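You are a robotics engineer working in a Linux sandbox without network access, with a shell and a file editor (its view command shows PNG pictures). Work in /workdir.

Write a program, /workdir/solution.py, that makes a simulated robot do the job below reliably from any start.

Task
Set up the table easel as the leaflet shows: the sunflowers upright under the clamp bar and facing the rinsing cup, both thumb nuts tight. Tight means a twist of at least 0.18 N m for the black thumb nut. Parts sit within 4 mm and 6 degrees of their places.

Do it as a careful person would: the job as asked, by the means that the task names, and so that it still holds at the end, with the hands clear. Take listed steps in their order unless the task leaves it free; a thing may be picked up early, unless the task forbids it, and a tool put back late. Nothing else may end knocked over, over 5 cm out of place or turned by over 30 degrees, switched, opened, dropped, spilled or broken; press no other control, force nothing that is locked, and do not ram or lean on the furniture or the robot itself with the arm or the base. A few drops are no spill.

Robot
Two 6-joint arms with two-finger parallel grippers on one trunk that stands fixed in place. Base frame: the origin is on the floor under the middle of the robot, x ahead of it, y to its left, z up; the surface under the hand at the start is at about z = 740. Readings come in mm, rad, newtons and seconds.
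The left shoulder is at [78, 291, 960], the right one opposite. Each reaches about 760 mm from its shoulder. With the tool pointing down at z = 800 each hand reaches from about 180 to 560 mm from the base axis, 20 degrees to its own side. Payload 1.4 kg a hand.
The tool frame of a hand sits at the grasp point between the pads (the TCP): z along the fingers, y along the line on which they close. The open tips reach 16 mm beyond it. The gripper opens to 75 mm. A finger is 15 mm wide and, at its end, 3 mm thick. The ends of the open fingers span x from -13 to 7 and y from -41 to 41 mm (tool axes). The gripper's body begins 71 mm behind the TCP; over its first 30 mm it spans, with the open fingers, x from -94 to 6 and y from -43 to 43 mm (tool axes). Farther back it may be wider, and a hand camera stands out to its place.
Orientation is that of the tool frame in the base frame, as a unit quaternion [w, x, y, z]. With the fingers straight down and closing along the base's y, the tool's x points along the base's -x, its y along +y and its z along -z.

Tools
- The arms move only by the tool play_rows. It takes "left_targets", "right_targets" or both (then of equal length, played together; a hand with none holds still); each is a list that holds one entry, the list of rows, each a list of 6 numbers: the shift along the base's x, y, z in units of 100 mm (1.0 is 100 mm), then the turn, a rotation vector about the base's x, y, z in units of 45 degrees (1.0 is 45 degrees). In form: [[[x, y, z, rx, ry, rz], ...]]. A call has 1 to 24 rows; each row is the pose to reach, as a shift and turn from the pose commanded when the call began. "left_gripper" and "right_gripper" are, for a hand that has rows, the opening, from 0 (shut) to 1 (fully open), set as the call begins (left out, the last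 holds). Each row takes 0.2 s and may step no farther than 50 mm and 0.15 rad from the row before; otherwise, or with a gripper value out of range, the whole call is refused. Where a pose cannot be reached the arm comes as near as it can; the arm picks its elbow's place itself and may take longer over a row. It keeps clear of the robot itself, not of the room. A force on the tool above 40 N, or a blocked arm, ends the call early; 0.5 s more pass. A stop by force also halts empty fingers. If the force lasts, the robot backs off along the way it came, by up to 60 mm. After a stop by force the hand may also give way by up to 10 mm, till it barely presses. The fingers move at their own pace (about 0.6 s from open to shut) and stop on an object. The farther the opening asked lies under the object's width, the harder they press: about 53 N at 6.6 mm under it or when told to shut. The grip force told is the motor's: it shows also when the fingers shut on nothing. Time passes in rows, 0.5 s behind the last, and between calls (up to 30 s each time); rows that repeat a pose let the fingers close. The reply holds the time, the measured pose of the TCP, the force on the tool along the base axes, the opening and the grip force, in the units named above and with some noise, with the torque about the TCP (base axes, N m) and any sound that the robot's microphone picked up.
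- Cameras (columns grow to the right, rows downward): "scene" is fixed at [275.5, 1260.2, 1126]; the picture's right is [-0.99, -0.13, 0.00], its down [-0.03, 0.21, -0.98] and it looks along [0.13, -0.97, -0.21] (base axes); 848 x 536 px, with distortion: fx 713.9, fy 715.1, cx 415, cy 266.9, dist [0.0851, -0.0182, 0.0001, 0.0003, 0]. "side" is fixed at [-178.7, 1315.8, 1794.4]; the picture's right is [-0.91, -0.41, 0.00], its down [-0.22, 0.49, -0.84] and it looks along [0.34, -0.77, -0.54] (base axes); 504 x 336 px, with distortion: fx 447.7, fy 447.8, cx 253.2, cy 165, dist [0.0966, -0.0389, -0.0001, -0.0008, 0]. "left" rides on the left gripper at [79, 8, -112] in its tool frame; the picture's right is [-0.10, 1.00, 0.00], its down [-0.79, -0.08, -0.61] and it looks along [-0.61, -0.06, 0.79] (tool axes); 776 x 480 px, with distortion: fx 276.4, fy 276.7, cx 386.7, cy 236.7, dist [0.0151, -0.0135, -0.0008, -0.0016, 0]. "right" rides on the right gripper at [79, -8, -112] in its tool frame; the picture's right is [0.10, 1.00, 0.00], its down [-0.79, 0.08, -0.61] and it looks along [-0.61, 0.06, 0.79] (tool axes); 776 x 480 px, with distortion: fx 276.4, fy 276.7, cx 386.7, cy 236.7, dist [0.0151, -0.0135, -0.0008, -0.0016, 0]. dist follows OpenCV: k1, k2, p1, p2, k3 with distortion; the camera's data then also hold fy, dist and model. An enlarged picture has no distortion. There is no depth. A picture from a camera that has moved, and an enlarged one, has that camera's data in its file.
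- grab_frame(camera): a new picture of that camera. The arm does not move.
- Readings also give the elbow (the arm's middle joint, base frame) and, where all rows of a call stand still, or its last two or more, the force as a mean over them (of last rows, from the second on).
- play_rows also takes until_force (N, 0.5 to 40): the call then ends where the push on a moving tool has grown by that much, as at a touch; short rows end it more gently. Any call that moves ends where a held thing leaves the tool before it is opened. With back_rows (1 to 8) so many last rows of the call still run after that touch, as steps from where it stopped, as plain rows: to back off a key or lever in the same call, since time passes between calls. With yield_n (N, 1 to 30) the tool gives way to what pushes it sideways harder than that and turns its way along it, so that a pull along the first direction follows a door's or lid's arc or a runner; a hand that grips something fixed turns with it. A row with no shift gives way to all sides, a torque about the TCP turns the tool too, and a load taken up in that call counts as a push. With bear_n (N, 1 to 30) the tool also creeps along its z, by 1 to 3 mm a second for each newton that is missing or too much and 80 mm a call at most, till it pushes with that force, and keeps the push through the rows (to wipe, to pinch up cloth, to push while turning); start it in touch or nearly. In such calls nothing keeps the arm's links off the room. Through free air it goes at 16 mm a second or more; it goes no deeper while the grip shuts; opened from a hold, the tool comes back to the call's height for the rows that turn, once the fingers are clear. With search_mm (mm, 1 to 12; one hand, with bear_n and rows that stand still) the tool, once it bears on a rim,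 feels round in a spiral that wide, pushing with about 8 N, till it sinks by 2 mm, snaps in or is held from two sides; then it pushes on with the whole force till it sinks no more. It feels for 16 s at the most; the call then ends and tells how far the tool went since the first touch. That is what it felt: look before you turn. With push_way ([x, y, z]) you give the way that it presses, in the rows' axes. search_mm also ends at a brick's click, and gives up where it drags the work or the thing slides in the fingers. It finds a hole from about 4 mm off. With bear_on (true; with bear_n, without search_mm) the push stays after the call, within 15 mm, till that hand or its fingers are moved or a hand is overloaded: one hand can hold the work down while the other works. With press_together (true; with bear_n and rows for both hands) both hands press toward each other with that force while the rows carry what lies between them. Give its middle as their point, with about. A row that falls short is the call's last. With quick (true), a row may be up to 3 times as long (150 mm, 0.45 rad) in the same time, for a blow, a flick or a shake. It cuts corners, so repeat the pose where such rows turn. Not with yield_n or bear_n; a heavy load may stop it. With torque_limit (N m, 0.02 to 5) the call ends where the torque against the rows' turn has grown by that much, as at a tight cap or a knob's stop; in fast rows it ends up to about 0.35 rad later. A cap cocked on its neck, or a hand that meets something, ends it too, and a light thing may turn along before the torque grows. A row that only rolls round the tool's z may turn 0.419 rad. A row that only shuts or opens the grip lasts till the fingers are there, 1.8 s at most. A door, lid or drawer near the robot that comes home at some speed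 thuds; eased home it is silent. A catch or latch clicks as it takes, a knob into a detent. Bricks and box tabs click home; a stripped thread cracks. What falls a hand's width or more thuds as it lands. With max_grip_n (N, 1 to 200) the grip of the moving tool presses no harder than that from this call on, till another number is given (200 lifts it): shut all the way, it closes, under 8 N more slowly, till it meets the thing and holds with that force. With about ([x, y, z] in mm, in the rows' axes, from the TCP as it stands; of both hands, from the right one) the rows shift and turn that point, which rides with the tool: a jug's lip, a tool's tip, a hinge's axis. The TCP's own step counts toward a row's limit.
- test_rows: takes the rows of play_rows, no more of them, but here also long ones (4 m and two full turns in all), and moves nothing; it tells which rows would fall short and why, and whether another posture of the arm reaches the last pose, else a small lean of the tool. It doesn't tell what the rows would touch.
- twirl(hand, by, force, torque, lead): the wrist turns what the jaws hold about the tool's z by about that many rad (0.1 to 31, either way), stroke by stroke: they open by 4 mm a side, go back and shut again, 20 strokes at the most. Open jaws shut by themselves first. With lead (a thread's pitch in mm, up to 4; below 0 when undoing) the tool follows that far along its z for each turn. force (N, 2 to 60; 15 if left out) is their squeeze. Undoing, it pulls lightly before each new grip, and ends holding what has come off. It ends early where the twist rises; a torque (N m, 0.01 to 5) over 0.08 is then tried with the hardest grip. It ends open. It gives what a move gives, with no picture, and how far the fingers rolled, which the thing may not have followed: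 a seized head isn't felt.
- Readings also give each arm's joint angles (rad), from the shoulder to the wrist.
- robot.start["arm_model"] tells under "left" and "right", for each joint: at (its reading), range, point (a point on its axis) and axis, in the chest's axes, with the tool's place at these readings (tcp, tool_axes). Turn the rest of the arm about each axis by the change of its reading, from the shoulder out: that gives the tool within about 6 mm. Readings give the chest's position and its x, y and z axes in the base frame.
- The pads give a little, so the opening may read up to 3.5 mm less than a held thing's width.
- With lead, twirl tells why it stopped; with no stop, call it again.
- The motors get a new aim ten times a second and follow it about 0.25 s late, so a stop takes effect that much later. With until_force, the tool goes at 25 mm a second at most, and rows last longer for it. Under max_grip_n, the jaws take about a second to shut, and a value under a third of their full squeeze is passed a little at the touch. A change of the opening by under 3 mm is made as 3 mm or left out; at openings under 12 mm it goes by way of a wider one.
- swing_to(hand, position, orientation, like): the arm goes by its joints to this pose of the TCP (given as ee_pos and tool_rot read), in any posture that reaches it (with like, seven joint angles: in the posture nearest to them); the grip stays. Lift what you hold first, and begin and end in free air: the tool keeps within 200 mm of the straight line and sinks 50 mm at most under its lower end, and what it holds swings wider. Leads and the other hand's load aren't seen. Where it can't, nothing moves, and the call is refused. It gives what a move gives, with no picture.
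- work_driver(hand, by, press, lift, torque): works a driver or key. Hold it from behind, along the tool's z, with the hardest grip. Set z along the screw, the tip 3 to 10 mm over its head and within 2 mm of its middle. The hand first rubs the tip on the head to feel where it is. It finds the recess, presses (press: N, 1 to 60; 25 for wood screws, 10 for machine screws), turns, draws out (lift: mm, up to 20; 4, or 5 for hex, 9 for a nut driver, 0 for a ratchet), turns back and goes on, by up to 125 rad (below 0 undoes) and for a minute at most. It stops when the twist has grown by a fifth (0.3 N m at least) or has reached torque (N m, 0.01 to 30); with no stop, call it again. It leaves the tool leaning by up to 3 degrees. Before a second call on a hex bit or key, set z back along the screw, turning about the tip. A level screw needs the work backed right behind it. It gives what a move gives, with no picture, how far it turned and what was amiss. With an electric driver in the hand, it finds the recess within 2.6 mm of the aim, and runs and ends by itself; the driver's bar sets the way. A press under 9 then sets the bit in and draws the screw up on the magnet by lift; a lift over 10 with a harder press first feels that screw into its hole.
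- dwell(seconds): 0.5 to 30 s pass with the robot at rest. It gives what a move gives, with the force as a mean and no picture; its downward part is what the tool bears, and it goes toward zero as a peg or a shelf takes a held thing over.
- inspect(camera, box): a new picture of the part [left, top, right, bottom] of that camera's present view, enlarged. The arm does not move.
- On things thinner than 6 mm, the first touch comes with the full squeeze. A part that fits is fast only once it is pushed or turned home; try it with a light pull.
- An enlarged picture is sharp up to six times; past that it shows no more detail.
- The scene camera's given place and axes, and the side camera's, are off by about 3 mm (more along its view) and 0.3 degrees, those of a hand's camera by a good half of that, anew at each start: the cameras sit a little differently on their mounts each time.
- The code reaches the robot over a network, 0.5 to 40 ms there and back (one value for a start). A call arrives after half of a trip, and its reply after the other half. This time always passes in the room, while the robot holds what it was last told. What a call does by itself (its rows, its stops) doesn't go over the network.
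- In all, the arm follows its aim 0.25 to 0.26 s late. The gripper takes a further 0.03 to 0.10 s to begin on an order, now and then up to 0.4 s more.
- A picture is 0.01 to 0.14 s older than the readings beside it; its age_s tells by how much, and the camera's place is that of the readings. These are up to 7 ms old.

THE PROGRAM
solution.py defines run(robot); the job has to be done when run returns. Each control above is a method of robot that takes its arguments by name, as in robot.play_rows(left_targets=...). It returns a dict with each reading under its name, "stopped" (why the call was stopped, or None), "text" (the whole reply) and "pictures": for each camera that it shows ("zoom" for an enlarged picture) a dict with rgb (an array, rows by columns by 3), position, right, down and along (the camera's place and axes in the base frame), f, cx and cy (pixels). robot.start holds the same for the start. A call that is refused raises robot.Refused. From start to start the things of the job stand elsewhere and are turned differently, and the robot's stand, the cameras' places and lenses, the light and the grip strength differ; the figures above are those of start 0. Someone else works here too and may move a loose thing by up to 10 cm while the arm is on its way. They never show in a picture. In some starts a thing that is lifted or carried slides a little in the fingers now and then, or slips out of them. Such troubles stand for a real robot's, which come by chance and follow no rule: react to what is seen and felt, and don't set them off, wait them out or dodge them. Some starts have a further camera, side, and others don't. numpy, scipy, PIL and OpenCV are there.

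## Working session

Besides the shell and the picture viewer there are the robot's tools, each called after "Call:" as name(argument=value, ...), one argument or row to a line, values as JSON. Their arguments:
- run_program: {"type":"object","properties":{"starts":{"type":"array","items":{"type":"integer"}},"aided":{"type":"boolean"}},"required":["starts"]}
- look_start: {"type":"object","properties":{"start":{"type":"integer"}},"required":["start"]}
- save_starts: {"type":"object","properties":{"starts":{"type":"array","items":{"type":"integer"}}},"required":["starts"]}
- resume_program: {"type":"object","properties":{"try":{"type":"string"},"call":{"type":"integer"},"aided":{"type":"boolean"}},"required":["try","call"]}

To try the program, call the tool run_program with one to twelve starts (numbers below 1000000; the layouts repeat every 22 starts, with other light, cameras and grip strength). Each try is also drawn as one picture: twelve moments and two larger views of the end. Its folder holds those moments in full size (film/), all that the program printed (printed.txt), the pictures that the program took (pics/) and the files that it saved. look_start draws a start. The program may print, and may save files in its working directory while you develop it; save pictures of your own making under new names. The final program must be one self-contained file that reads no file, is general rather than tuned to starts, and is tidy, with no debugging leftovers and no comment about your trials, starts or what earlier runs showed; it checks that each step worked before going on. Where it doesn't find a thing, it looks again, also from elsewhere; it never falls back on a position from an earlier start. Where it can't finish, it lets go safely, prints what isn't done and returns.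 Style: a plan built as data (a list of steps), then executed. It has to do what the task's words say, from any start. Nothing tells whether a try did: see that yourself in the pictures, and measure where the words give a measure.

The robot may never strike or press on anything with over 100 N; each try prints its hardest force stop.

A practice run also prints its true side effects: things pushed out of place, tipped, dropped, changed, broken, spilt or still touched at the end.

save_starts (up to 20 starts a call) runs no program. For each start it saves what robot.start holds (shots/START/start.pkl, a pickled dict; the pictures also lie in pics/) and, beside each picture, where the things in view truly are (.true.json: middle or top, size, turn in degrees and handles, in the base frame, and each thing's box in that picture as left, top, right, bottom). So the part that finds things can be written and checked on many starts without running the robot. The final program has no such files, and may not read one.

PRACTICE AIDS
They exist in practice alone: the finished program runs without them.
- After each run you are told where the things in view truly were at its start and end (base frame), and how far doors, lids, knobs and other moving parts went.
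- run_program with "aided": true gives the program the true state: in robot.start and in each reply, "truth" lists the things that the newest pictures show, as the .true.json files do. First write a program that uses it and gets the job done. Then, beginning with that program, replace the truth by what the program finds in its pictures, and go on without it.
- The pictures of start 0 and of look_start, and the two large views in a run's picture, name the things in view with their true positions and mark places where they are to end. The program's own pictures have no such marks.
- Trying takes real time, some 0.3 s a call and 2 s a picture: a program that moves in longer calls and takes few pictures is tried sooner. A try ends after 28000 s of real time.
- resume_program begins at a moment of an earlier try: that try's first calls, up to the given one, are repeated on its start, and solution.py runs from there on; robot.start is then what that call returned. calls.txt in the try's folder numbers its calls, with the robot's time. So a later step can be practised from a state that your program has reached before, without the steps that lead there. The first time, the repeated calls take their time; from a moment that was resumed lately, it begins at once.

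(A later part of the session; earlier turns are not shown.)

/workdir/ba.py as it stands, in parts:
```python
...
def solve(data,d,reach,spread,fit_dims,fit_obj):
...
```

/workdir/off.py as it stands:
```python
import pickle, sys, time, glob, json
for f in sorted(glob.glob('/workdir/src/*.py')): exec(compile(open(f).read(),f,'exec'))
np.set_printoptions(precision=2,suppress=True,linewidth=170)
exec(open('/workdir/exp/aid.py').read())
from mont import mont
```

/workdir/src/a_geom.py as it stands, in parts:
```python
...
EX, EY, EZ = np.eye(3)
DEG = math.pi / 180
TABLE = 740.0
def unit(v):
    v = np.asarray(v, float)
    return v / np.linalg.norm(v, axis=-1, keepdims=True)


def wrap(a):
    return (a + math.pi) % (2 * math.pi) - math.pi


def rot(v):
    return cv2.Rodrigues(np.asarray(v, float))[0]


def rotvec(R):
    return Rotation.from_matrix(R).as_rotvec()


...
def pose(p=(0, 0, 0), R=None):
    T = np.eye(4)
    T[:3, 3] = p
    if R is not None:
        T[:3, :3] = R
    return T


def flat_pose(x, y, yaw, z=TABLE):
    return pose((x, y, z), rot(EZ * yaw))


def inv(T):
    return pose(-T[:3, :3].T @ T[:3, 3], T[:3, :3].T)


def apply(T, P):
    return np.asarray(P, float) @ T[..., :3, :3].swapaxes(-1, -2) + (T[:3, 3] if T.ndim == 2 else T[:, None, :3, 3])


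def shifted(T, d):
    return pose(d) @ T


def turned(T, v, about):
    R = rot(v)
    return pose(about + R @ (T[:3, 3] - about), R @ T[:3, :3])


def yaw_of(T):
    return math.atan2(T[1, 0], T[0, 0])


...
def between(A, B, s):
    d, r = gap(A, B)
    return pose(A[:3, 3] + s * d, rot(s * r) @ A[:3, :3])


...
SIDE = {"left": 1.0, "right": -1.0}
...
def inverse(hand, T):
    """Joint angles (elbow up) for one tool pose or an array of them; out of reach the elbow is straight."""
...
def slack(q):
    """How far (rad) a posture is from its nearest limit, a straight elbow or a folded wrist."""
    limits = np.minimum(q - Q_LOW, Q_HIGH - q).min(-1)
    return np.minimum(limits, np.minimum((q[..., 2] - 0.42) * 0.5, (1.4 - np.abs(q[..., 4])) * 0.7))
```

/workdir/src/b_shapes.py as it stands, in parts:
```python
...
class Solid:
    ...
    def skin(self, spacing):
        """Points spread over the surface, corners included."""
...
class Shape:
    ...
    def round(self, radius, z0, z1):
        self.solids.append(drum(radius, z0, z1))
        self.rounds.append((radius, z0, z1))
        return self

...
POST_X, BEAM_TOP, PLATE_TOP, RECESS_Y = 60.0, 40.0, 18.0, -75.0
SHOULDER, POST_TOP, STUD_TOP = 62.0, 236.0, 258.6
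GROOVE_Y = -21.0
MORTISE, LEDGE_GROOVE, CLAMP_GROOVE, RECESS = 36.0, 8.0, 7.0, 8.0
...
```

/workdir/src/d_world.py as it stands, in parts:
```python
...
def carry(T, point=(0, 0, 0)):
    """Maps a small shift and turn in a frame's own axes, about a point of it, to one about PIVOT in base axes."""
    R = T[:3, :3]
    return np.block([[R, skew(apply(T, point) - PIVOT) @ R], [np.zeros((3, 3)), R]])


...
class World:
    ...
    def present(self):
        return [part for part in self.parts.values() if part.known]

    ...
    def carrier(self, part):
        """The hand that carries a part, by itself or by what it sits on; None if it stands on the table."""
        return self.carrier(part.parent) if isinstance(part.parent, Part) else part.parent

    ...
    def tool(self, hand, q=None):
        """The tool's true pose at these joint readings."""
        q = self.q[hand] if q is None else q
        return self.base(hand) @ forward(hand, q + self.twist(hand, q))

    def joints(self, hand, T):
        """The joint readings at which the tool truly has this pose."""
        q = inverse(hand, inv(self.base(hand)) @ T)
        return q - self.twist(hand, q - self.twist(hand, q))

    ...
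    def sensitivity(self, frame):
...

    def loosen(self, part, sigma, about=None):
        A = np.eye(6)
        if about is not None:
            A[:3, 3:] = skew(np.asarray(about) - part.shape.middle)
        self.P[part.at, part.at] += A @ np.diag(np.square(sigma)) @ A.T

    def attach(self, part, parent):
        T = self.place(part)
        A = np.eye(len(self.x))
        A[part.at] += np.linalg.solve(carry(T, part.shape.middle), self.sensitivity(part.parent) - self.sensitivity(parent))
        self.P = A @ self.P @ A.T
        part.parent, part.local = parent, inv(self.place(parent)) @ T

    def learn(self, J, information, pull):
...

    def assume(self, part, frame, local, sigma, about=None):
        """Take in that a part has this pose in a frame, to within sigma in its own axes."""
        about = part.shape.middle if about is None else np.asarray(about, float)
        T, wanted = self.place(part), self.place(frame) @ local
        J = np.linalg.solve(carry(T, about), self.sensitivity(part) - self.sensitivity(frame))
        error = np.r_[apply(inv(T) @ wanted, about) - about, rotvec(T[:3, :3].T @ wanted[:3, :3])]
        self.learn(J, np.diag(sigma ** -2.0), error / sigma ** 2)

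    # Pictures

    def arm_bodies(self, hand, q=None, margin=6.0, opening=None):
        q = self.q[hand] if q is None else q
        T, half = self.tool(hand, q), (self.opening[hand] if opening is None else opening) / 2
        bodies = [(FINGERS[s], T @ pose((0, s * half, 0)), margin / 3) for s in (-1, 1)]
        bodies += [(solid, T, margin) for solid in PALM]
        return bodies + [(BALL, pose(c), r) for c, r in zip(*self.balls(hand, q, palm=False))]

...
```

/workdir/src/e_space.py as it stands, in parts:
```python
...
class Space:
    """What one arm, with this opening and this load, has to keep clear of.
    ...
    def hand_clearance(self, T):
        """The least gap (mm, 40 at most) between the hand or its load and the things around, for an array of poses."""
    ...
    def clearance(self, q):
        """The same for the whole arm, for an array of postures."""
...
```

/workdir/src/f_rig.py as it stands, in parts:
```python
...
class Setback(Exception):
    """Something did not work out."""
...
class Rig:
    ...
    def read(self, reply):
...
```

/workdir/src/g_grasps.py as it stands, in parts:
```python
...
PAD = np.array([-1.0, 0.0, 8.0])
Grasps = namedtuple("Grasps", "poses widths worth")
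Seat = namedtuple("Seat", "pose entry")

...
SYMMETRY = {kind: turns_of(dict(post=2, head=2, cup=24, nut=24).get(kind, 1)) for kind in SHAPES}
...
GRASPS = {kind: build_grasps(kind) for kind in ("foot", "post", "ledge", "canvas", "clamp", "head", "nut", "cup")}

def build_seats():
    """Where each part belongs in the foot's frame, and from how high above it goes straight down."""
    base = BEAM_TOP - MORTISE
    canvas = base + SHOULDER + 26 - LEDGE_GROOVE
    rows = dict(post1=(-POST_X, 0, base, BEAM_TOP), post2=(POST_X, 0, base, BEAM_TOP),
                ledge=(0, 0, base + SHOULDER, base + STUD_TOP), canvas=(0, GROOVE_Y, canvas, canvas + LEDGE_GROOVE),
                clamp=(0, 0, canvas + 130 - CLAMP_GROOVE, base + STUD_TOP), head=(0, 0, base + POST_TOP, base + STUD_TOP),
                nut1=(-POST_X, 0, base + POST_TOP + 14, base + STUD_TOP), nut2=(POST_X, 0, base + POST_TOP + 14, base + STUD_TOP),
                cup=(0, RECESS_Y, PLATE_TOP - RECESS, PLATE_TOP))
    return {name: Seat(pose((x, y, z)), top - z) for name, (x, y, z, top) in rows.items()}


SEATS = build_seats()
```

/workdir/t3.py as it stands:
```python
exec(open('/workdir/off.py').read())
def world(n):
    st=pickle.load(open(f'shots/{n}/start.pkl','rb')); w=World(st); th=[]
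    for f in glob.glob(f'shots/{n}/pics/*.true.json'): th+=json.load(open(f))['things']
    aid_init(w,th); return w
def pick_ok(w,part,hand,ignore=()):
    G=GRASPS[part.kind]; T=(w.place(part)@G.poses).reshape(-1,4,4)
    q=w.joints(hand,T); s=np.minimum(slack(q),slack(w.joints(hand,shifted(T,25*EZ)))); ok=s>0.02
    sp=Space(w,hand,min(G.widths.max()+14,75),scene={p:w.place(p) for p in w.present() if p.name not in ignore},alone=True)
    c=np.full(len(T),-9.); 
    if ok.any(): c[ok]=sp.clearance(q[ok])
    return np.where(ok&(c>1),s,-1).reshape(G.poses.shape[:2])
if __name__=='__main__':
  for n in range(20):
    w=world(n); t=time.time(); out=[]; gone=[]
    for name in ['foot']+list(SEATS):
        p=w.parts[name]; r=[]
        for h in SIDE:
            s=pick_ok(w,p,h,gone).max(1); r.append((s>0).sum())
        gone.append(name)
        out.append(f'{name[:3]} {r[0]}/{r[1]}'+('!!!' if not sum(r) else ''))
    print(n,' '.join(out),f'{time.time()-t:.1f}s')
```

```bash
cd /workdir && python3 - <<'EOF'
s=open('src/g_grasps.py').read()
s=s.replace('Seat = namedtuple("Seat", "pose entry")','Seat = namedtuple("Seat", "pose mouths bases")')
s=s[:s.index('def build_seats')]+'''def build_seats():
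    """Where each part belongs in the foot's frame, what it rests on, and the openings on its way down.

    An opening is given by the part's height above its place as it gets there, and by the play (mm) that it has.
    """
    base, posts = BEAM_TOP - MORTISE, ("post1", "post2")
    canvas, top, tip = base + SHOULDER + 26 - LEDGE_GROOVE, base + POST_TOP, base + STUD_TOP
    rows = dict(post1=((-POST_X, 0, base), [(BEAM_TOP, 0.5)], ("foot",)),
                post2=((POST_X, 0, base), [(BEAM_TOP, 0.5)], ("foot",)),
                ledge=((0, 0, base + SHOULDER), [(tip, 2.5), (top, 0.5)], posts),
                canvas=((0, GROOVE_Y, canvas), [(canvas + LEDGE_GROOVE, 0.7)], ("ledge",)),
                clamp=((0, 0, canvas + 130 - CLAMP_GROOVE), [(tip, 2.5), (top, 0.5), (canvas + 130, None)], posts),
                head=((0, 0, top), [(tip, 0.6)], posts),
                nut1=((-POST_X, 0, top + 14), [(tip, 0.5)], posts[:1]),
                nut2=((POST_X, 0, top + 14), [(tip, 0.5)], posts[1:]),
                cup=((0, RECESS_Y, PLATE_TOP - RECESS), [(PLATE_TOP, 0.7)], ("foot",)))
    return {name: Seat(pose(place), [(z - place[2], play) for z, play in mouths], bases)
            for name, (place, mouths, bases) in rows.items()}


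SEATS = build_seats()
'''
open('src/g_grasps.py','w').write(s)

s=open('src/d_world.py').read()
old=s[s.index('    def assume('):s.index('    # Pictures')]
new='''    def assume(self, part, frame, local, axes, sigma):
        """Take in that a part has this pose in a frame, to within sigma along and about the given axes."""
        J = np.linalg.solve(carry(axes), self.sensitivity(part) - self.sensitivity(frame))
        D = inv(axes) @ self.place(frame) @ local @ inv(self.place(part)) @ axes
        self.learn(J, np.diag(sigma ** -2.0), np.r_[D[:3, 3], rotvec(D[:3, :3])] / sigma ** 2)

'''
s=s.replace(old,new)
old=s[s.index('    def loosen('):s.index('    def attach(')]
new='''    def loosen(self, part, sigma, axes=None):
        """The part may have moved by sigma along and about the given axes (its own, if none are given)."""
        A = np.eye(6) if axes is None else np.linalg.solve(carry(self.place(part), part.shape.middle), carry(axes))
        self.P[part.at, part.at] += A @ np.diag(np.square(sigma)) @ A.T

'''
s=s.replace(old,new)
open('src/d_world.py','w').write(s)
EOF
cat > src/h_plan.py <<'EOF'
# ---------------------------------------------------------------- choosing grasps and places

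Hold = namedtuple("Hold", "hand tool width tilt score")
LIFT, HOVER, GAPE, NONE = 40.0, 14.0, 20.0, -np.inf
STROKE = 7
RELAY_COST = 1.3


def backoff(T, distance):
    """Tool poses drawn back from a grasp, along the fingers and upward."""
    B, closing = T.copy(), T[..., :3, 1]
    B[..., :3, 3] += distance * unit(0.6 * (EZ - closing * closing[..., 2:]) - T[..., :3, 2])
    return B


def ease(room):
    """A score for a posture's distance from the arm's limits."""
    return np.where(room > 0.025, np.log(np.clip(room / 0.3, 0.02, 1.0)), NONE)


def roominess(gaps):
    return np.where(gaps > 1.5, 0.6 * np.log(np.clip(gaps / 5.5, 0.02, 1.0)), NONE)


def over_stroke(scores, count=STROKE):
    """For each turn of a round grasp: the worst score on a clockwise stroke from there."""
    return np.min([np.roll(scores, k, axis=-1) for k in range(count)], axis=0)


def rocked(T, tools, tilt):
    """Grasps that meet a standing part at a slant, and the same once the part has been tipped to suit them."""
    pads, R = apply(tools.reshape(-1, 4, 4), PAD[None])[:, 0], rot(T[:3, 0] * tilt)
    first = pose(R=R) @ tools.reshape(-1, 4, 4)
    first[:, :3, 3] += pads - pads @ R.T
    return first.reshape(tools.shape), turned(np.eye(4), T[:3, 0] * tilt, T[:3, 3]) @ tools


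class FloorPlan:
    """The table from above: for each point, how far it is from the nearest thing and from the known rim."""

    CELL, CORNER, SIZE = 4.0, np.array([100.0, -800.0]), (400, 230)

    def __init__(self, scene, rim):
        free, table = np.ones(self.SIZE, np.uint8), np.zeros(self.SIZE, np.uint8)
        for part, T in scene.items():
            for solid in part.shape.solids:
                cv2.fillConvexPoly(free, cv2.convexHull(self.cells(apply(T, solid.corners))), 0)
        cv2.fillConvexPoly(table, cv2.convexHull(self.cells(rim)), 1)
        self.free = cv2.distanceTransform(free, cv2.DIST_L2, 5) * self.CELL
        self.outside = cv2.distanceTransform(1 - table, cv2.DIST_L2, 5) * self.CELL

    def cells(self, P):
        return np.clip(np.rint((P[..., :2] - self.CORNER) / self.CELL), 0, np.array(self.SIZE[::-1]) - 1).astype(np.int32)

    def room(self, shape, poses, overhang=0.0):
        """The gap around a part for an array of poses; negative where it may not be on the table."""
        i, j = np.moveaxis(self.cells(apply(poses, shape.skin[::1 + len(shape.skin) // 400])), -1, 0)
        return np.where(self.outside[j, i].max(1) > overhang, -1.0, self.free[j, i].min(1))


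class Planner:
    def __init__(self, world):
        self.world, self.rim = world, None
        self.fits = {name: self.fitting_grasps(name) for name in SEATS}

    def scene(self, *without):
        """The poses of all that stands on the table, but for these parts and what sits on them."""
        world = self.world
        return {part: world.place(part) for part in world.present()
                if not world.carrier(part) and part not in without and part.parent not in without}

    def assembled(self, site, name):
        """The easel at a site, as it stands before the named part goes on."""
        parts, names = self.world.parts, list(SEATS)
        return {parts["foot"]: site, **{parts[n]: site @ SEATS[n].pose for n in names[:names.index(name)]}}

    def fitting_grasps(self, name):
        """Which grasps leave the hand clear of the easel as the part goes on."""
        part, seat, site = self.world.parts[name], SEATS[name], flat_pose(0, 0, 0)
        grasps, scene = GRASPS[part.kind], self.assembled(site, name)
        gaps = np.zeros(grasps.poses.shape[:2])
        for width in np.unique(grasps.widths):
            tools = (site @ seat.pose @ grasps.poses[grasps.widths == width]).reshape(-1, 4, 4)
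            space = Space(self.world, "left", width + GAPE / 2, scene=scene, alone=True, trunk=False)
            gaps[grasps.widths == width] = space.hand_clearance(tools).reshape(-1, gaps.shape[1])
        return gaps > 1.5

    def holds(self, hand, part, T, scene, rise=LIFT, among=True, tilt=0.0, gape=GAPE):
        """Scores [grasp, symmetry] for taking hold of a part at T and raising it, or for the reverse."""
        grasps = GRASPS[part.kind]
        tools, gripped = rocked(T, T @ grasps.poses, tilt)
        stages = [tools, backoff(tools, 25.0), backoff(tools, 55.0), shifted(gripped, rise / 2 * EZ), shifted(gripped, rise * EZ)]
        q = self.world.joints(hand, np.array(stages))
        scores = np.where(among, ease(slack(q).min(0)), NONE)
        for width in np.unique(grasps.widths):
            gaps = np.full(scores.shape, 40.0)
            around = Space(self.world, hand, min(width + gape, 75.0), scene={**scene, part: T}, alone=True)
            lifting = Space(self.world, hand, width, scene=scene, alone=True)
            for postures, space in zip(q, [around] * 3 + [lifting] * 2):
                left = (scores > NONE) & (gaps > 1.5) & (grasps.widths == width)[:, None]
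                if left.any():
                    gaps[left] = np.minimum(gaps[left], space.clearance(postures[left]))
            scores = scores + roominess(gaps)
        return scores

    def seat_scores(self, hand, part, site, scene):
        """For each grasp, how well it serves to put the part in its place."""
        seat = SEATS[part.name]
        scores = self.holds(hand, part, site @ seat.pose, scene, seat.mouths[0][0] + HOVER, self.fits[part.name], gape=GAPE * 0.7)
        return (over_stroke(scores) if part.kind == "nut" else scores).max(1) + GRASPS[part.kind].worth

    def best_hold(self, part, T, scene, uses):
        """The best way to pick a part up, given for each hand what each grasp is good for."""
        grasps, best = GRASPS[part.kind], None
        for tilt in (0, 7, -7, 13, -13, 19, -19, 25, -25) if part.kind == "canvas" else (0,):
            for hand, use in uses.items():
                use = use - abs(tilt) / 9
                if use.max() > (best.score if best else NONE):
                    scores = self.holds(hand, part, T, scene, among=(use > NONE)[:, None], tilt=tilt * DEG) + use[:, None]
                    g, k = np.unravel_index(scores.argmax(), scores.shape)
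                    if scores[g, k] > (best.score if best else NONE):
                        best = Hold(hand, grasps.poses[g, k], grasps.widths[g], tilt * DEG, scores[g, k])
        return best

    def next_move(self, part):
        """How to pick a part up, and where on the table to put it first (None: it goes straight to its place)."""
        T, scene = self.world.place(part), self.scene(part)
        site = self.world.place(self.world.parts["foot"])
        uses = {hand: self.seat_scores(hand, part, site, scene) for hand in SIDE}
        hold, spot = self.best_hold(part, T, scene, uses), None
        if not hold or hold.score < -2.2 and part.kind != "canvas":
            first, via = self.relay(part, T, scene, uses)
            if first and (not hold or first.score - RELAY_COST > hold.score):
                hold, spot = first, via
        if not hold:
            raise Setback(f"no way was found to reach the {part.kind}")
        return hold, spot

    def spots(self, part, rest, scene):
        """Free poses on the table for a part that lies as in `rest`, and a score for the room around each."""
        turns = range(0, 360, 30) if len(SYMMETRY[part.kind]) < 24 else (0,)
        middle = apply(rest, part.shape.middle)[:2]
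        lowest = apply(rest, part.shape.corners)[:, 2].min()
        poses = np.array([flat_pose(x, y, a * DEG) for x in range(300, 600, 35) for y in range(-400, 401, 40) for a in turns])
        poses = poses @ shifted(rest, -np.r_[middle, lowest])
        room = FloorPlan(scene, self.rim).room(part.shape, poses)
        return poses[room > 18], np.log(np.minimum(room[room > 18] / 70, 1.0))

    def relay(self, part, T, scene, uses):
        """A hold and a spot on the table from which the part can go on to its place."""
        grasps = GRASPS[part.kind]
        picks = {hand: self.holds(hand, part, T, scene).max(1) + grasps.worth for hand in SIDE}
        spots, guess = self.spots(part, T, scene)
        for scores in (picks, uses):
            legs = [np.full(len(spots), NONE)]
            for hand, score in scores.items():
                for g in np.argsort(-score)[:min(12, (score > NONE).sum())]:
                    legs.append(ease(slack(self.world.joints(hand, spots[:, None] @ grasps.poses[g]))).max(1) + score[g])
            guess = guess + np.max(legs, axis=0)
        for k in np.argsort(-guess)[:min(12, (guess > NONE).sum())]:
            onward = self.best_hold(part, spots[k], scene, uses)
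            first = onward and self.best_hold(part, T, scene, {
                hand: self.holds(hand, part, spots[k], scene, among=(picks[hand] > NONE)[:, None]).max(1) + grasps.worth
                for hand in SIDE})
            if first:
                return first._replace(score=min(first.score, onward.score)), spots[k]
        return None, None

    # Where the foot should stand

    def rough_ratings(self, sites, names):
        """[step, site]: how well the arms reach each step's place, going by their joints alone."""
        world, ratings = self.world, []
        for k, name in enumerate(names):
            part, seat = world.parts[name], SEATS[name]
            grasps, best = GRASPS[part.kind], np.full(len(sites), NONE)
            for hand in SIDE:
                direct = np.zeros(len(grasps.worth))
                if part.known and not world.carrier(part):
                    T = world.place(part)
                    direct = np.max([ease(slack(world.joints(hand, rocked(T, T @ grasps.poses, tilt * DEG)[0]))).max(1) - abs(tilt) / 15
                                     for tilt in ((0, 13, -13, 25, -25) if part.kind == "canvas" else (0,))], axis=0)
                direct = np.maximum(direct, -4.0 if part.kind == "canvas" else -RELAY_COST) + grasps.worth
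                for g in np.flatnonzero(self.fits[name].any(1)):
                    tools = sites[:, None] @ seat.pose @ grasps.poses[g, self.fits[name][g] | (part.kind == "nut")]
                    room = np.minimum(slack(inverse(hand, tools)), slack(inverse(hand, shifted(tools, (seat.mouths[0][0] + HOVER) * EZ))))
                    wrist = tools[..., :3, 3] - 200 * tools[..., :3, 2]
                    scores = np.where((wrist[..., 0] < 240) & (wrist[..., 2] < 930), NONE, ease(room - 0.03))
                    best = np.maximum(best, (over_stroke(scores, STROKE + 1) if part.kind == "nut" else scores).max(1) + direct[g])
            ratings.append(best)
        return np.array(ratings)

    def rating(self, site, names):
        """The same for one site, with all that is in the way."""
        world, ratings = self.world, []
        for name in names:
            part, easel = world.parts[name], self.assembled(site, name)
            scene = {**self.scene(part, *easel), **easel}
            uses = {hand: self.seat_scores(hand, part, site, scene) for hand in SIDE}
            score = max(use.max() for use in uses.values())
            if part.known and score > NONE:
                hold = self.best_hold(part, world.place(part), scene, uses)
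                direct = hold.score if hold else NONE
                if direct < score - RELAY_COST and part.kind != "canvas":
                    hold = self.best_hold(part, world.place(part), scene, {hand: GRASPS[part.kind].worth for hand in SIDE})
                    direct = max(direct, min(score, hold.score) - RELAY_COST if hold else NONE)
                score = direct
            ratings.append(score)
        return np.array(ratings)

    @staticmethod
    def total(ratings):
        """One figure for the steps' ratings; a step that comes soon has to be possible above all."""
        loss = -12.0 - 40.0 * 0.4 ** np.arange(len(ratings))
        return np.maximum(ratings.T, loss).sum(-1)

    def better_site(self, names):
        """A hold on the foot and the poses to take it through, if the coming steps are easier elsewhere."""
        world, foot = self.world, self.world.parts["foot"]
        here, scene = world.place(foot), self.scene(foot)
        sites = np.array([flat_pose(x, y, a * DEG) for x in range(350, 600, 25) for y in range(-250, 251, 25) for a in range(0, 360, 15)])
        room = FloorPlan(scene, self.rim).room(foot.shape, sites, overhang=25.0)
        sites, room = sites[room > 14], room[room > 14]
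        guess = self.total(self.rough_ratings(sites, names)) + 1.2 * np.log(np.minimum(room / 70, 1.0))
        standard, best, tried = self.total(self.rating(here, names)) + 1.5, None, 0
        for _ in range(25):
            if not len(guess) or guess.max() < standard or tried == 3:
                break
            site = sites[guess.argmax()]
            guess[(np.abs(sites[:, :2, 3] - site[:2, 3]).max(1) < 30) & (sites[:, :2, 0] @ site[:2, 0] > 0.95)] = NONE
            move = self.foot_move(here, site, scene)
            if move:
                tried, score = tried + 1, self.total(self.rating(site, names))
                if score > standard:
                    standard, best = score + 0.5, move
        return best

    def foot_move(self, here, site, scene):
        """Slide the foot where the way is free; while it is bare it may be lifted over what lies between."""
        world, foot = self.world, self.world.parts["foot"]
        grasps = GRASPS["foot"]
        riders = {part: world.place(part) for part in world.present() if part.parent is foot}
        shift, turn, best = site[:3, 3] - here[:3, 3], wrap(yaw_of(site) - yaw_of(here)), None
        for rise in (0.0,) if riders else (0.0, 42.0):
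            plan = FloorPlan({p: T for p, T in scene.items() if apply(T, p.shape.corners)[:, 2].max() > TABLE + rise - 14}, self.rim)
            for angle in (turn, turn - math.copysign(2 * math.pi, turn)):
                way = np.array([shifted(turned(here, s * angle * EZ, here[:3, 3]), s * shift) for s in np.linspace(0, 1, 13)])
                if abs(angle) > 4.0 or plan.room(foot.shape, way[1:], overhang=45.0).min() < 8:
                    continue
                way = np.concatenate([[here], shifted(way, rise * EZ), [site]])
                for hand in SIDE:
                    q = world.joints(hand, way[:, None] @ grasps.poses[:, 0])
                    steady = (np.abs(np.diff(q[1:-1], axis=0)).max((0, 2)) < 0.7) & ((grasps.worth > -0.6) | (rise == 0))
                    scores = np.where(steady, ease(slack(q).min(0)) + grasps.worth, NONE) - rise / 60
                    among = (scores > (best[0].score if best else NONE))[:, None]
                    scores += self.holds(hand, foot, here, {**scene, **riders}, 1.0, among)[:, 0]
                    moved = {part: site @ part.local for part in riders}
                    scores += self.holds(hand, foot, site, {**scene, **moved}, 1.0, (scores > NONE)[:, None])[:, 0]
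                    space = Space(world, hand, grasps.widths[0], scene=scene, alone=True)
                    for g in np.argsort(-scores)[:4]:
                        if scores[g] > (best[0].score if best else NONE) and space.clearance(q[:, g]).min() > 6:
                            best = Hold(hand, grasps.poses[g, 0], grasps.widths[g], 0.0, scores[g]), way
        return best
EOF
cat > t8.py <<'EOF'
exec(open('/workdir/t3.py').read().split("if __name__")[0])
def desc(h):
    return f"{h.hand[0]} pad {apply(h.tool,PAD).round()} z {h.tool[:3,2].round(1)} tilt {h.tilt/DEG:.0f} s {h.score:.1f}"
for n in map(int,sys.argv[1:]):
    w=world(n); t=time.time(); pl=Planner(w); foot=w.parts['foot']
    pl.rim=np.vstack([apply(w.place(p),p.shape.corners) for p in w.present()]); names=list(SEATS); out=[]
    for i,name in enumerate(names):
        if name in('post1','ledge'):
            A=w.place(foot); m=pl.better_site(names[i:])
            if m: foot.local=m[1][-1]; out.append(f'FOOT {A[:2,3].round()} {yaw_of(A)/DEG:.0f}->{foot.local[:2,3]} {yaw_of(foot.local)/DEG:.0f} {m[0].hand[0]} rise {m[1][2][2,3]-740:.0f} ({time.time()-t:.0f}s)')
        p=w.parts[name]
        try:
            for _ in range(3):
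                h,spot=pl.next_move(p); out.append(f"{name}:{h.hand[0]}{h.score:.1f}"+(f't{h.tilt/DEG:.0f}' if h.tilt else '')+('>' if spot is not None else ''))
                if spot is None: break
                p.local=spot
        except Setback as e: out.append(f'{name}:FAIL')
        p.parent,p.local=foot,SEATS[name].pose
    print(n,' '.join(out),f'{time.time()-t:.0f}s',flush=True)
EOF
export OMP_NUM_THREADS=1 OPENBLAS_NUM_THREADS=1; timeout 550 python3 t8.py 5 0
```

```text
5 FOOT [ 438. -115.] 174->[375. -75.] -90 r rise 0 (8s) post1:r-0.8> post1:l-0.8 post2:l-0.5> post2:r-0.5 FOOT [375. -75.] -90->[425. -25.] -90 l rise 0 (16s) ledge:r-1.2> ledge:l-1.2 canvas:r-1.0t7 clamp:r-0.5 head:l-0.7 nut1:l-0.9 nut2:r-1.0 cup:l-0.1 18s
0 FOOT [567. -99.] -98->[ 500. -100.] 165 r rise 42 (7s) post1:FAIL post2:l-0.3> post2:l-0.3 FOOT [ 500. -100.] 165->[450.  75.] -90 r rise 0 (15s) ledge:r-0.7> ledge:r-0.7 canvas:r-0.6 clamp:l-0.7 head:l-1.1 nut1:l-0.9 nut2:l-0.9 cup:l-0.1 16s
```

```bash
cd /workdir && export OMP_NUM_THREADS=1 OPENBLAS_NUM_THREADS=1; cat > t9.py <<'EOF'
exec(open('/workdir/t3.py').read().split("if __name__")[0])
w=world(0); pl=Planner(w); foot=w.parts['foot']; pl.rim=np.vstack([apply(w.place(p),p.shape.corners) for p in w.present()])
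foot.local=flat_pose(500,-100,165*DEG); p=w.parts['post1']; T=w.place(p); scene=pl.scene(p); G=GRASPS['post']; print(T)
uses={h:pl.seat_scores(h,p,foot.local,scene) for h in SIDE}
picks={h:pl.holds(h,p,T,scene).max(1) for h in SIDE}
for g in range(len(G.worth)):
    r=[picks[h][g] for h in SIDE]+[uses[h][g] for h in SIDE]
    if max(r)>NONE: print(g,apply(G.poses[g,0],PAD).round(),G.poses[g,0][:3,2].round(1),G.poses[g,0][:3,0].round(1),np.array(r))
sp,gs=pl.spots(p,T,scene); print(len(sp)); print(np.c_[apply(sp,p.shape.middle[None])[:,0],np.arctan2(sp[:,1,2],sp[:,0,2])/DEG,gs][:30])
EOF
python3 t9.py
```

```text
[[ -0.03   0.     1.   287.78]
 [ -1.    -0.    -0.03  62.51]
 [  0.    -1.     0.   747.  ]
 [  0.     0.     0.     1.  ]]
3 [  0. -15.  45.] [ 0.   0.9 -0.3] [ 0.  -0.3 -0.9] [-0.37  -inf  -inf  -inf]
5 [  0. -14.  45.] [ 0.   1.  -0.2] [ 0.  -0.2 -1. ] [ 0.   -0.61  -inf  -inf]
7 [  0. -12.  45.] [0. 1. 0.] [ 0.  0. -1.] [  0.   0. -inf -inf]
9 [  0. -14.  45.] [0.  1.  0.2] [ 0.   0.2 -1. ] [  0.   0. -inf -inf]
10 [  0. -15.  45.] [0.  0.9 0.3] [ 0.  -0.3  0.9] [ -inf -1.62  -inf  -inf]
11 [  0. -15.  45.] [0.  0.9 0.3] [ 0.   0.3 -0.9] [-0.39 -0.39  -inf  -inf]
17 [  0. -15.  80.] [ 0.   0.9 -0.5] [ 0.  -0.5 -0.9] [ -inf  -inf  -inf -0.15]
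19 [  0. -15.  80.] [ 0.   0.9 -0.3] [ 0.  -0.3 -0.9] [-1.88  -inf  -inf -0.82]
21 [  0. -14.  80.] [ 0.   1.  -0.2] [ 0.  -0.2 -1. ] [  0. -inf -inf -inf]
23 [  0. -12.  80.] [0. 1. 0.] [ 0.  0. -1.] [ 0.   -0.32  -inf  -inf]
25 [  0. -14.  80.] [0.  1.  0.2] [ 0.   0.2 -1. ] [  0.   0. -inf -inf]
27 [  0. -15.  80.] [0.  0.9 0.3] [ 0.   0.3 -0.9] [  0.   0. -inf -inf]
33 [  0. -15. 105.] [ 0.   0.9 -0.5] [ 0.  -0.5 -0.9] [ -inf  -inf  -inf -0.18]
35 [  0. -15. 105.] [ 0.   0.9 -0.3] [ 0.  -0.3 -0.9] [ -inf  -inf  -inf -0.66]
37 [  0. -14. 105.] [ 0.   1.  -0.2] [ 0.  -0.2 -1. ] [-0.18  -inf  -inf -2.37]
39 [  0. -12. 105.] [0. 1. 0.] [ 0.  0. -1.] [ 0.   -1.34  -inf  -inf]
41 [  0. -14. 105.] [0.  1.  0.2] [ 0.   0.2 -1. ] [ 0.   -0.01  -inf  -inf]
43 [  0. -15. 105.] [0.  0.9 0.3] [ 0.   0.3 -0.9] [  0.   0. -inf -inf]
45 [  0. -16. 105.] [0.  0.8 0.6] [ 0.   0.6 -0.8] [  0.   0. -inf -inf]
47 [  0. -16. 105.] [0.  0.7 0.7] [ 0.   0.7 -0.7] [-0.18 -0.18  -inf  -inf]
49 [  0. -15. 135.] [ 0.   0.9 -0.5] [ 0.  -0.5 -0.9] [ -inf  -inf  -inf -0.33]
51 [  0. -15. 135.] [ 0.   0.9 -0.3] [ 0.  -0.3 -0.9] [ -inf  -inf  -inf -0.81]
53 [  0. -14. 135.] [ 0.   1.  -0.2] [ 0.  -0.2 -1. ] [-1.3   -inf  -inf -1.78]
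55 [  0. -12. 135.] [0. 1. 0.] [ 0.  0. -1.] [  0. -inf -inf -inf]
57 [  0. -14. 135.] [0.  1.  0.2] [ 0.   0.2 -1. ] [ 0.   -0.51  -inf  -inf]
59 [  0. -15. 135.] [0.  0.9 0.3] [ 0.   0.3 -0.9] [  0.   0. -inf -inf]
61 [  0. -16. 135.] [0.  0.8 0.6] [ 0.   0.6 -0.8] [  0.   0. -inf -inf]
63 [  0. -16. 135.] [0.  0.7 0.7] [ 0.   0.7 -0.7] [  0.   0. -inf -inf]
65 [  0. -15. 170.] [ 0.   0.9 -0.5] [ 0.  -0.5 -0.9] [-inf -inf -inf -0.5]
67 [  0. -15. 170.] [ 0.   0.9 -0.3] [ 0.  -0.3 -0.9] [ -inf  -inf  -inf -0.98]
69 [  0. -14. 170.] [ 0.   1.  -0.2] [ 0.  -0.2 -1. ] [ -inf  -inf  -inf -1.95]
71 [  0. -12. 170.] [0. 1. 0.] [ 0.  0. -1.] [-0.51  -inf  -inf  -inf]
73 [  0. -14. 170.] [0.  1.  0.2] [ 0.   0.2 -1. ] [-0.1 -inf -inf -inf]
75 [  0. -15. 170.] [0.  0.9 0.3] [ 0.   0.3 -0.9] [-0.09 -0.38  -inf  -inf]
77 [  0. -16. 170.] [0.  0.8 0.6] [ 0.   0.6 -0.8] [-0.07 -0.07  -inf  -inf]
81 [  0. -15. 205.] [ 0.   0.9 -0.5] [ 0.  -0.5 -0.9] [ -inf  -inf  -inf -0.68]
83 [  0. -15. 205.] [ 0.   0.9 -0.3] [ 0.  -0.3 -0.9] [ -inf  -inf  -inf -1.16]
85 [  0. -14. 205.] [ 0.   1.  -0.2] [ 0.  -0.2 -1. ] [ -inf  -inf  -inf -2.13]
89 [  0. -14. 205.] [0.  1.  0.2] [ 0.   0.2 -1. ] [-0.15  -inf  -inf  -inf]
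91 [  0. -15. 205.] [0.  0.9 0.3] [ 0.   0.3 -0.9] [  0. -inf -inf -inf]
93 [  0. -16. 205.] [0.  0.8 0.6] [ 0.   0.6 -0.8] [  0.   0. -inf -inf]
6
[[440.    80.   747.    -2.    -0.56]
 [440.    80.   747.   178.    -0.6 ]
 [475.    80.   747.    -2.    -0.56]
 [475.    80.   747.   178.    -0.78]
 [510.    80.   747.    -2.    -0.73]
 [510.    80.   747.   178.    -0.84]]
```

```bash
cd /workdir && export OMP_NUM_THREADS=1 OPENBLAS_NUM_THREADS=1; python3 - <<'EOF'
s=open('src/h_plan.py').read()
old=s[s.index('    def next_move('):s.index('    def spots(')]
new='''    def transfer(self, part, site, scene):
        """How to pick a part up, and where on the table to put it first (None: it goes straight to its place)."""
        T = self.world.place(part)
        uses = {hand: self.seat_scores(hand, part, site, scene) for hand in SIDE}
        ideal = max(use.max() for use in uses.values()) - RELAY_COST
        hold = self.best_hold(part, T, scene, uses)
        if ideal > (hold.score if hold else NONE) and not (hold and part.kind == "canvas"):
            first, spot = self.relay(part, T, scene, uses)
            if first and first.score > (hold.score if hold else NONE):
                return first, spot
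        return hold, None

'''
s=s.replace(old,new)
old=s[s.index('    def rating('):s.index('    def better_site(')]
new='''    def rating(self, site, names):
        """The same for one site, with all that is in the way."""
        ratings = []
        for name in names:
            part, easel = self.world.parts[name], self.assembled(site, name)
            hold = self.transfer(part, site, {**self.scene(part, *easel), **easel})[0]
            ratings.append(hold.score if hold else NONE)
        return np.array(ratings)

    @staticmethod
    def total(ratings, names):
        """One figure for the steps' ratings. The next step counts most, and after the posts the foot can move again."""
        weights = np.array([0.25 if "post" in names[0] and "post" not in name else 1.0 for name in names])
        return np.maximum(ratings.T, -12.0 - 40.0 * 0.4 ** np.arange(len(names))) @ weights

'''
s=s.replace(old,new)
s=s.replace("self.total(self.rough_ratings(sites, names))","self.total(self.rough_ratings(sites, names), names)").replace("self.total(self.rating(here, names))","self.total(self.rating(here, names), names)").replace("self.total(self.rating(site, names))","self.total(self.rating(site, names), names)")
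s=s.replace("RELAY_COST = 1.3","RELAY_COST = 2.2")
s=s.replace("return first._replace(score=min(first.score, onward.score)), spots[k]","return first._replace(score=min(first.score, onward.score) - RELAY_COST), spots[k]")
s=s.replace("turns = range(0, 360, 30) if","turns = range(0, 360, 20) if").replace("for x in range(300, 600, 35) for y in range(-400, 401, 40) for a in turns","for x in range(300, 600, 30) for y in range(-420, 421, 30) for a in turns")
s=s.replace("room = FloorPlan(scene, self.rim).room(part.shape, poses)","room = FloorPlan(scene, self.rim).room(part.shape, poses, overhang=12.0)")
s=s.replace("                if part.known and not world.carrier(part):\n                    T = world.place(part)\n                    direct = np.max([ease(slack(world.joints(hand, rocked(T, T @ grasps.poses, tilt * DEG)[0]))).max(1) - abs(tilt) / 15\n                                     for tilt in ((0, 13, -13, 25, -25) if part.kind == \"canvas\" else (0,))], axis=0)\n",
"                T = world.place(part)\n                direct = np.max([ease(slack(world.joints(hand, rocked(T, T @ grasps.poses, tilt * DEG)[0]))).max(1) - abs(tilt) / 9\n                                 for tilt in ((0, 13, -13, 25, -25) if part.kind == \"canvas\" else (0,))], axis=0)\n").replace("                direct = np.zeros(len(grasps.worth))\n","")
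s=s.replace("-4.0 if part.kind == \"canvas\"","-7.0 if part.kind == \"canvas\"")
open('src/h_plan.py','w').write(s)
s=open('t8.py').read()
s=s.replace("h,spot=pl.next_move(p);","h,spot=pl.transfer(p,foot.local,pl.scene(p))\n                if not h: raise Setback()\n               ")
open('t8.py','w').write(s)
EOF
(timeout 560 python3 t8.py 0 1 2 3 4 5 6 7 8 9 > /tmp/a.txt 2>&1 &) ; timeout 560 python3 t8.py 10 11 12 13 14 15 16 17 18 19 > /tmp/b.txt 2>&1; sleep 5; cat /tmp/a.txt /tmp/b.txt
```

```text
0 FOOT [567. -99.] -98->[ 550. -125.] -135 r rise 0 (9s) post1:l-0.2 post2:l-2.3> post2:l-0.1 ledge:r-1.9 canvas:r-0.4 clamp:r-2.9> clamp:r-0.7 head:l-3.1> head:r-0.7 nut1:FAIL nut2:r-0.9 cup:l-0.1 14s
1 post1:l-0.5 post2:l-0.2 ledge:FAIL canvas:r-0.9t7 clamp:r-0.4 head:l-1.6 nut1:r-0.9 nut2:l-2.3 cup:l-0.1 11s
2 FOOT [520.  22.] 175->[475.   0.] -90 r rise 0 (9s) post1:l-1.2 post2:l-0.6 FOOT [475.   0.] -90->[450.   0.] -90 l rise 0 (17s) ledge:r-0.8 canvas:r-0.7 clamp:r-1.5 head:l-0.8 nut1:l-1.1 nut2:r-0.9 cup:l-0.1 18s
3 FOOT [ 568. -125.] -48->[ 500. -175.] 0 r rise 0 (12s) post1:l-3.5> post1:l-1.3 post2:l-1.1 ledge:r-1.4 canvas:r-3.2t25 clamp:r-3.0> clamp:r-0.4 head:l-3.2> head:r-0.5 nut1:r-0.9 nut2:r-1.3 cup:l-2.3> cup:r-0.1 23s
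4 FOOT [ 583. -174.] -106->[ 500. -200.] 15 r rise 42 (6s) post1:l-2.7> post1:l-0.5 post2:l-2.3> post2:l-0.1 ledge:r-2.9> ledge:r-0.7 canvas:r-3.5t25 clamp:r-0.4 head:r-0.7 nut1:r-0.9 nut2:l-3.5> nut2:r-1.3 cup:r-0.3 12s
5 FOOT [ 438. -115.] 174->[ 475. -125.] 180 r rise 0 (8s) post1:l-0.9 post2:l-1.8 ledge:l-2.5 canvas:r-1.0t7 clamp:r-0.7 head:r-1.5 nut1:l-3.3> nut1:r-1.1 nut2:r-1.0 cup:l-0.1 14s
6 FOOT [ 416. -149.] -22->[ 475. -175.] 60 r rise 0 (11s) post1:l-2.3> post1:r-0.1 post2:l-0.5 ledge:r-2.9> ledge:r-0.7 canvas:r-0.2 clamp:r-1.9 head:l-3.1> head:r-0.6 nut1:l-3.1> nut1:r-0.9 nut2:r-0.9 cup:r-1.5 19s
7 FOOT [557. -53.] -110->[475. -75.] -90 r rise 0 (15s) post1:l-2.3> post1:l-0.1 post2:l-0.5 ledge:r-4.9> ledge:r-2.7 canvas:r-3.0> canvas:l-0.8 clamp:r-3.0> clamp:r-0.8 head:l-4.1> head:r-1.9 nut1:l-3.5> nut1:r-1.3 nut2:l-3.1> nut2:r-0.9 cup:l-0.1 25s
8 FOOT [512. -26.] 77->[475. -25.] 60 r rise 0 (9s) post1:l-0.3 post2:l-0.2 ledge:r-2.9> ledge:r-0.7 canvas:r-1.8t13 clamp:r-0.6 head:l-3.2> head:r-0.6 nut1:l-2.4 nut2:l-1.6 cup:l-2.6> cup:r-0.4 15s
10 FOOT [490.  -6.] -170->[475. -75.] 180 r rise 0 (9s) post1:l-0.8 post2:l-0.2 ledge:l-0.7 canvas:r-0.4 clamp:r-0.5 head:l-3.1> head:r-0.8 nut1:l-5.0> nut1:r-2.8 nut2:l-1.2 cup:l-0.1 14s
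11 post1:l-2.4> post1:r-0.1 post2:l-2.4> post2:l-0.2 FOOT [ 586. -100.] 105->[ 475. -100.] 150 l rise 0 (16s) ledge:r-1.4 canvas:r-4.0t25 clamp:r-3.0> clamp:r-0.8 head:l-0.8 nut1:r-1.3 nut2:r-0.9 cup:l-0.2 17s
12 FOOT [ 532. -132.] -120->[ 500. -175.] -165 r rise 0 (12s) post1:l-2.4> post1:l-0.2 post2:l-0.4 ledge:r-3.2> ledge:r-0.7 canvas:FAIL clamp:r-1.4 head:l-3.2> head:r-0.5 nut1:l-3.6> nut1:r-1.4 nut2:r-0.9 cup:l-0.2 19s
13 post1:l-0.3 post2:l-0.2 ledge:r-1.9 canvas:r-3.1t7 clamp:r-1.6 head:r-2.4 nut1:r-0.9 nut2:r-0.9 cup:l-0.2 15s
14 post1:r-2.9> post1:r-0.7 post2:l-2.6> post2:l-0.4 FOOT [ 380. -112.] 86->[350. -25.] 90 l rise 0 (18s) ledge:r-1.0 canvas:r-2.7t19 clamp:r-0.8 head:l-0.6 nut1:l-0.9 nut2:l-0.9 cup:l-0.2 20s
15 FOOT [ 461. -276.] 175->[ 475. -250.] 180 r rise 0 (9s) post1:r-3.4> post1:l-1.2 post2:l-0.7 ledge:r-2.9> ledge:r-0.7 canvas:r-2.4> canvas:r-0.2 clamp:r-1.1 head:r-0.6 nut1:r-1.0 nut2:r-0.9 cup:l-0.2 13s
16 post1:l-0.1 post2:l-0.2 FOOT [497. -90.] -99->[425.  50.] -75 l rise 0 (17s) ledge:l-0.7 canvas:r-1.1 clamp:r-2.9> clamp:l-0.5 head:l-0.6 nut1:l-0.9 nut2:l-0.9 cup:l-0.1 18s
17 post1:l-0.6 post2:l-0.2 ledge:r-3.2> ledge:r-1.0 canvas:r-2.5> canvas:r-0.1 clamp:r-0.6 head:l-3.1> head:r-0.7 nut1:l-3.4> nut1:r-1.2 nut2:r-0.9 cup:l-0.1 10s
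18 FOOT [575. -52.] -71->[475. -25.] -90 l rise 0 (7s) post1:l-0.1 post2:l-1.9 FOOT [475. -25.] -90->[400. 100.] -75 r rise 0 (15s) ledge:l-0.7 canvas:r-1.5t7 clamp:r-1.4 head:l-0.6 nut1:l-0.9 nut2:l-0.9 cup:l-0.1 16s
19 FOOT [ 424. -218.] 11->[ 475. -200.] -105 r rise 0 (9s) post1:l-2.3> post1:l-0.1 post2:l-2.0 FOOT [ 475. -200.] -105->[ 425. -125.] -105 r rise 0 (16s) ledge:r-3.0> ledge:r-0.8 canvas:r-4.4t25 clamp:r-0.5 head:FAIL nut1:r-0.9 nut2:r-0.9 cup:l-0.2 18s
```

```bash
cd /workdir && tail -n 1 /tmp/a.txt && ls src && grep -n "def " src/h_plan.py | head -40
```

```text
9 post1:l-2.4> post1:r-0.2 post2:l-3.1> post2:r-0.9 FOOT [559. -80.] -6->[425. -50.] 45 r rise 0 (19s) ledge:r-2.9> ledge:r-0.7 canvas:r-3.0t25 clamp:r-0.4 head:r-1.2 nut1:l-1.6 nut2:r-1.4 cup:FAIL 20s
a_geom.py
b_shapes.py
c_view.py
d_world.py
e_space.py
f_rig.py
g_grasps.py
h_plan.py
9:def backoff(T, distance):
16:def ease(room):
21:def roominess(gaps):
25:def over_stroke(scores, count=STROKE):
30:def rocked(T, tools, tilt):
43:    def __init__(self, scene, rim):
52:    def cells(self, P):
55:    def room(self, shape, poses, overhang=0.0):
62:    def __init__(self, world):
66:    def scene(self, *without):
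72:    def assembled(self, site, name):
77:    def fitting_grasps(self, name):
88:    def holds(self, hand, part, T, scene, rise=LIFT, among=True, tilt=0.0, gape=GAPE):
106:    def seat_scores(self, hand, part, site, scene):
112:    def best_hold(self, part, T, scene, uses):
125:    def transfer(self, part, site, scene):
137:    def spots(self, part, rest, scene):
147:    def relay(self, part, T, scene, uses):
169:    def rough_ratings(self, sites, names):
189:    def rating(self, site, names):
199:    def total(ratings, names):
204:    def better_site(self, names):
225:    def foot_move(self, here, site, scene):
```

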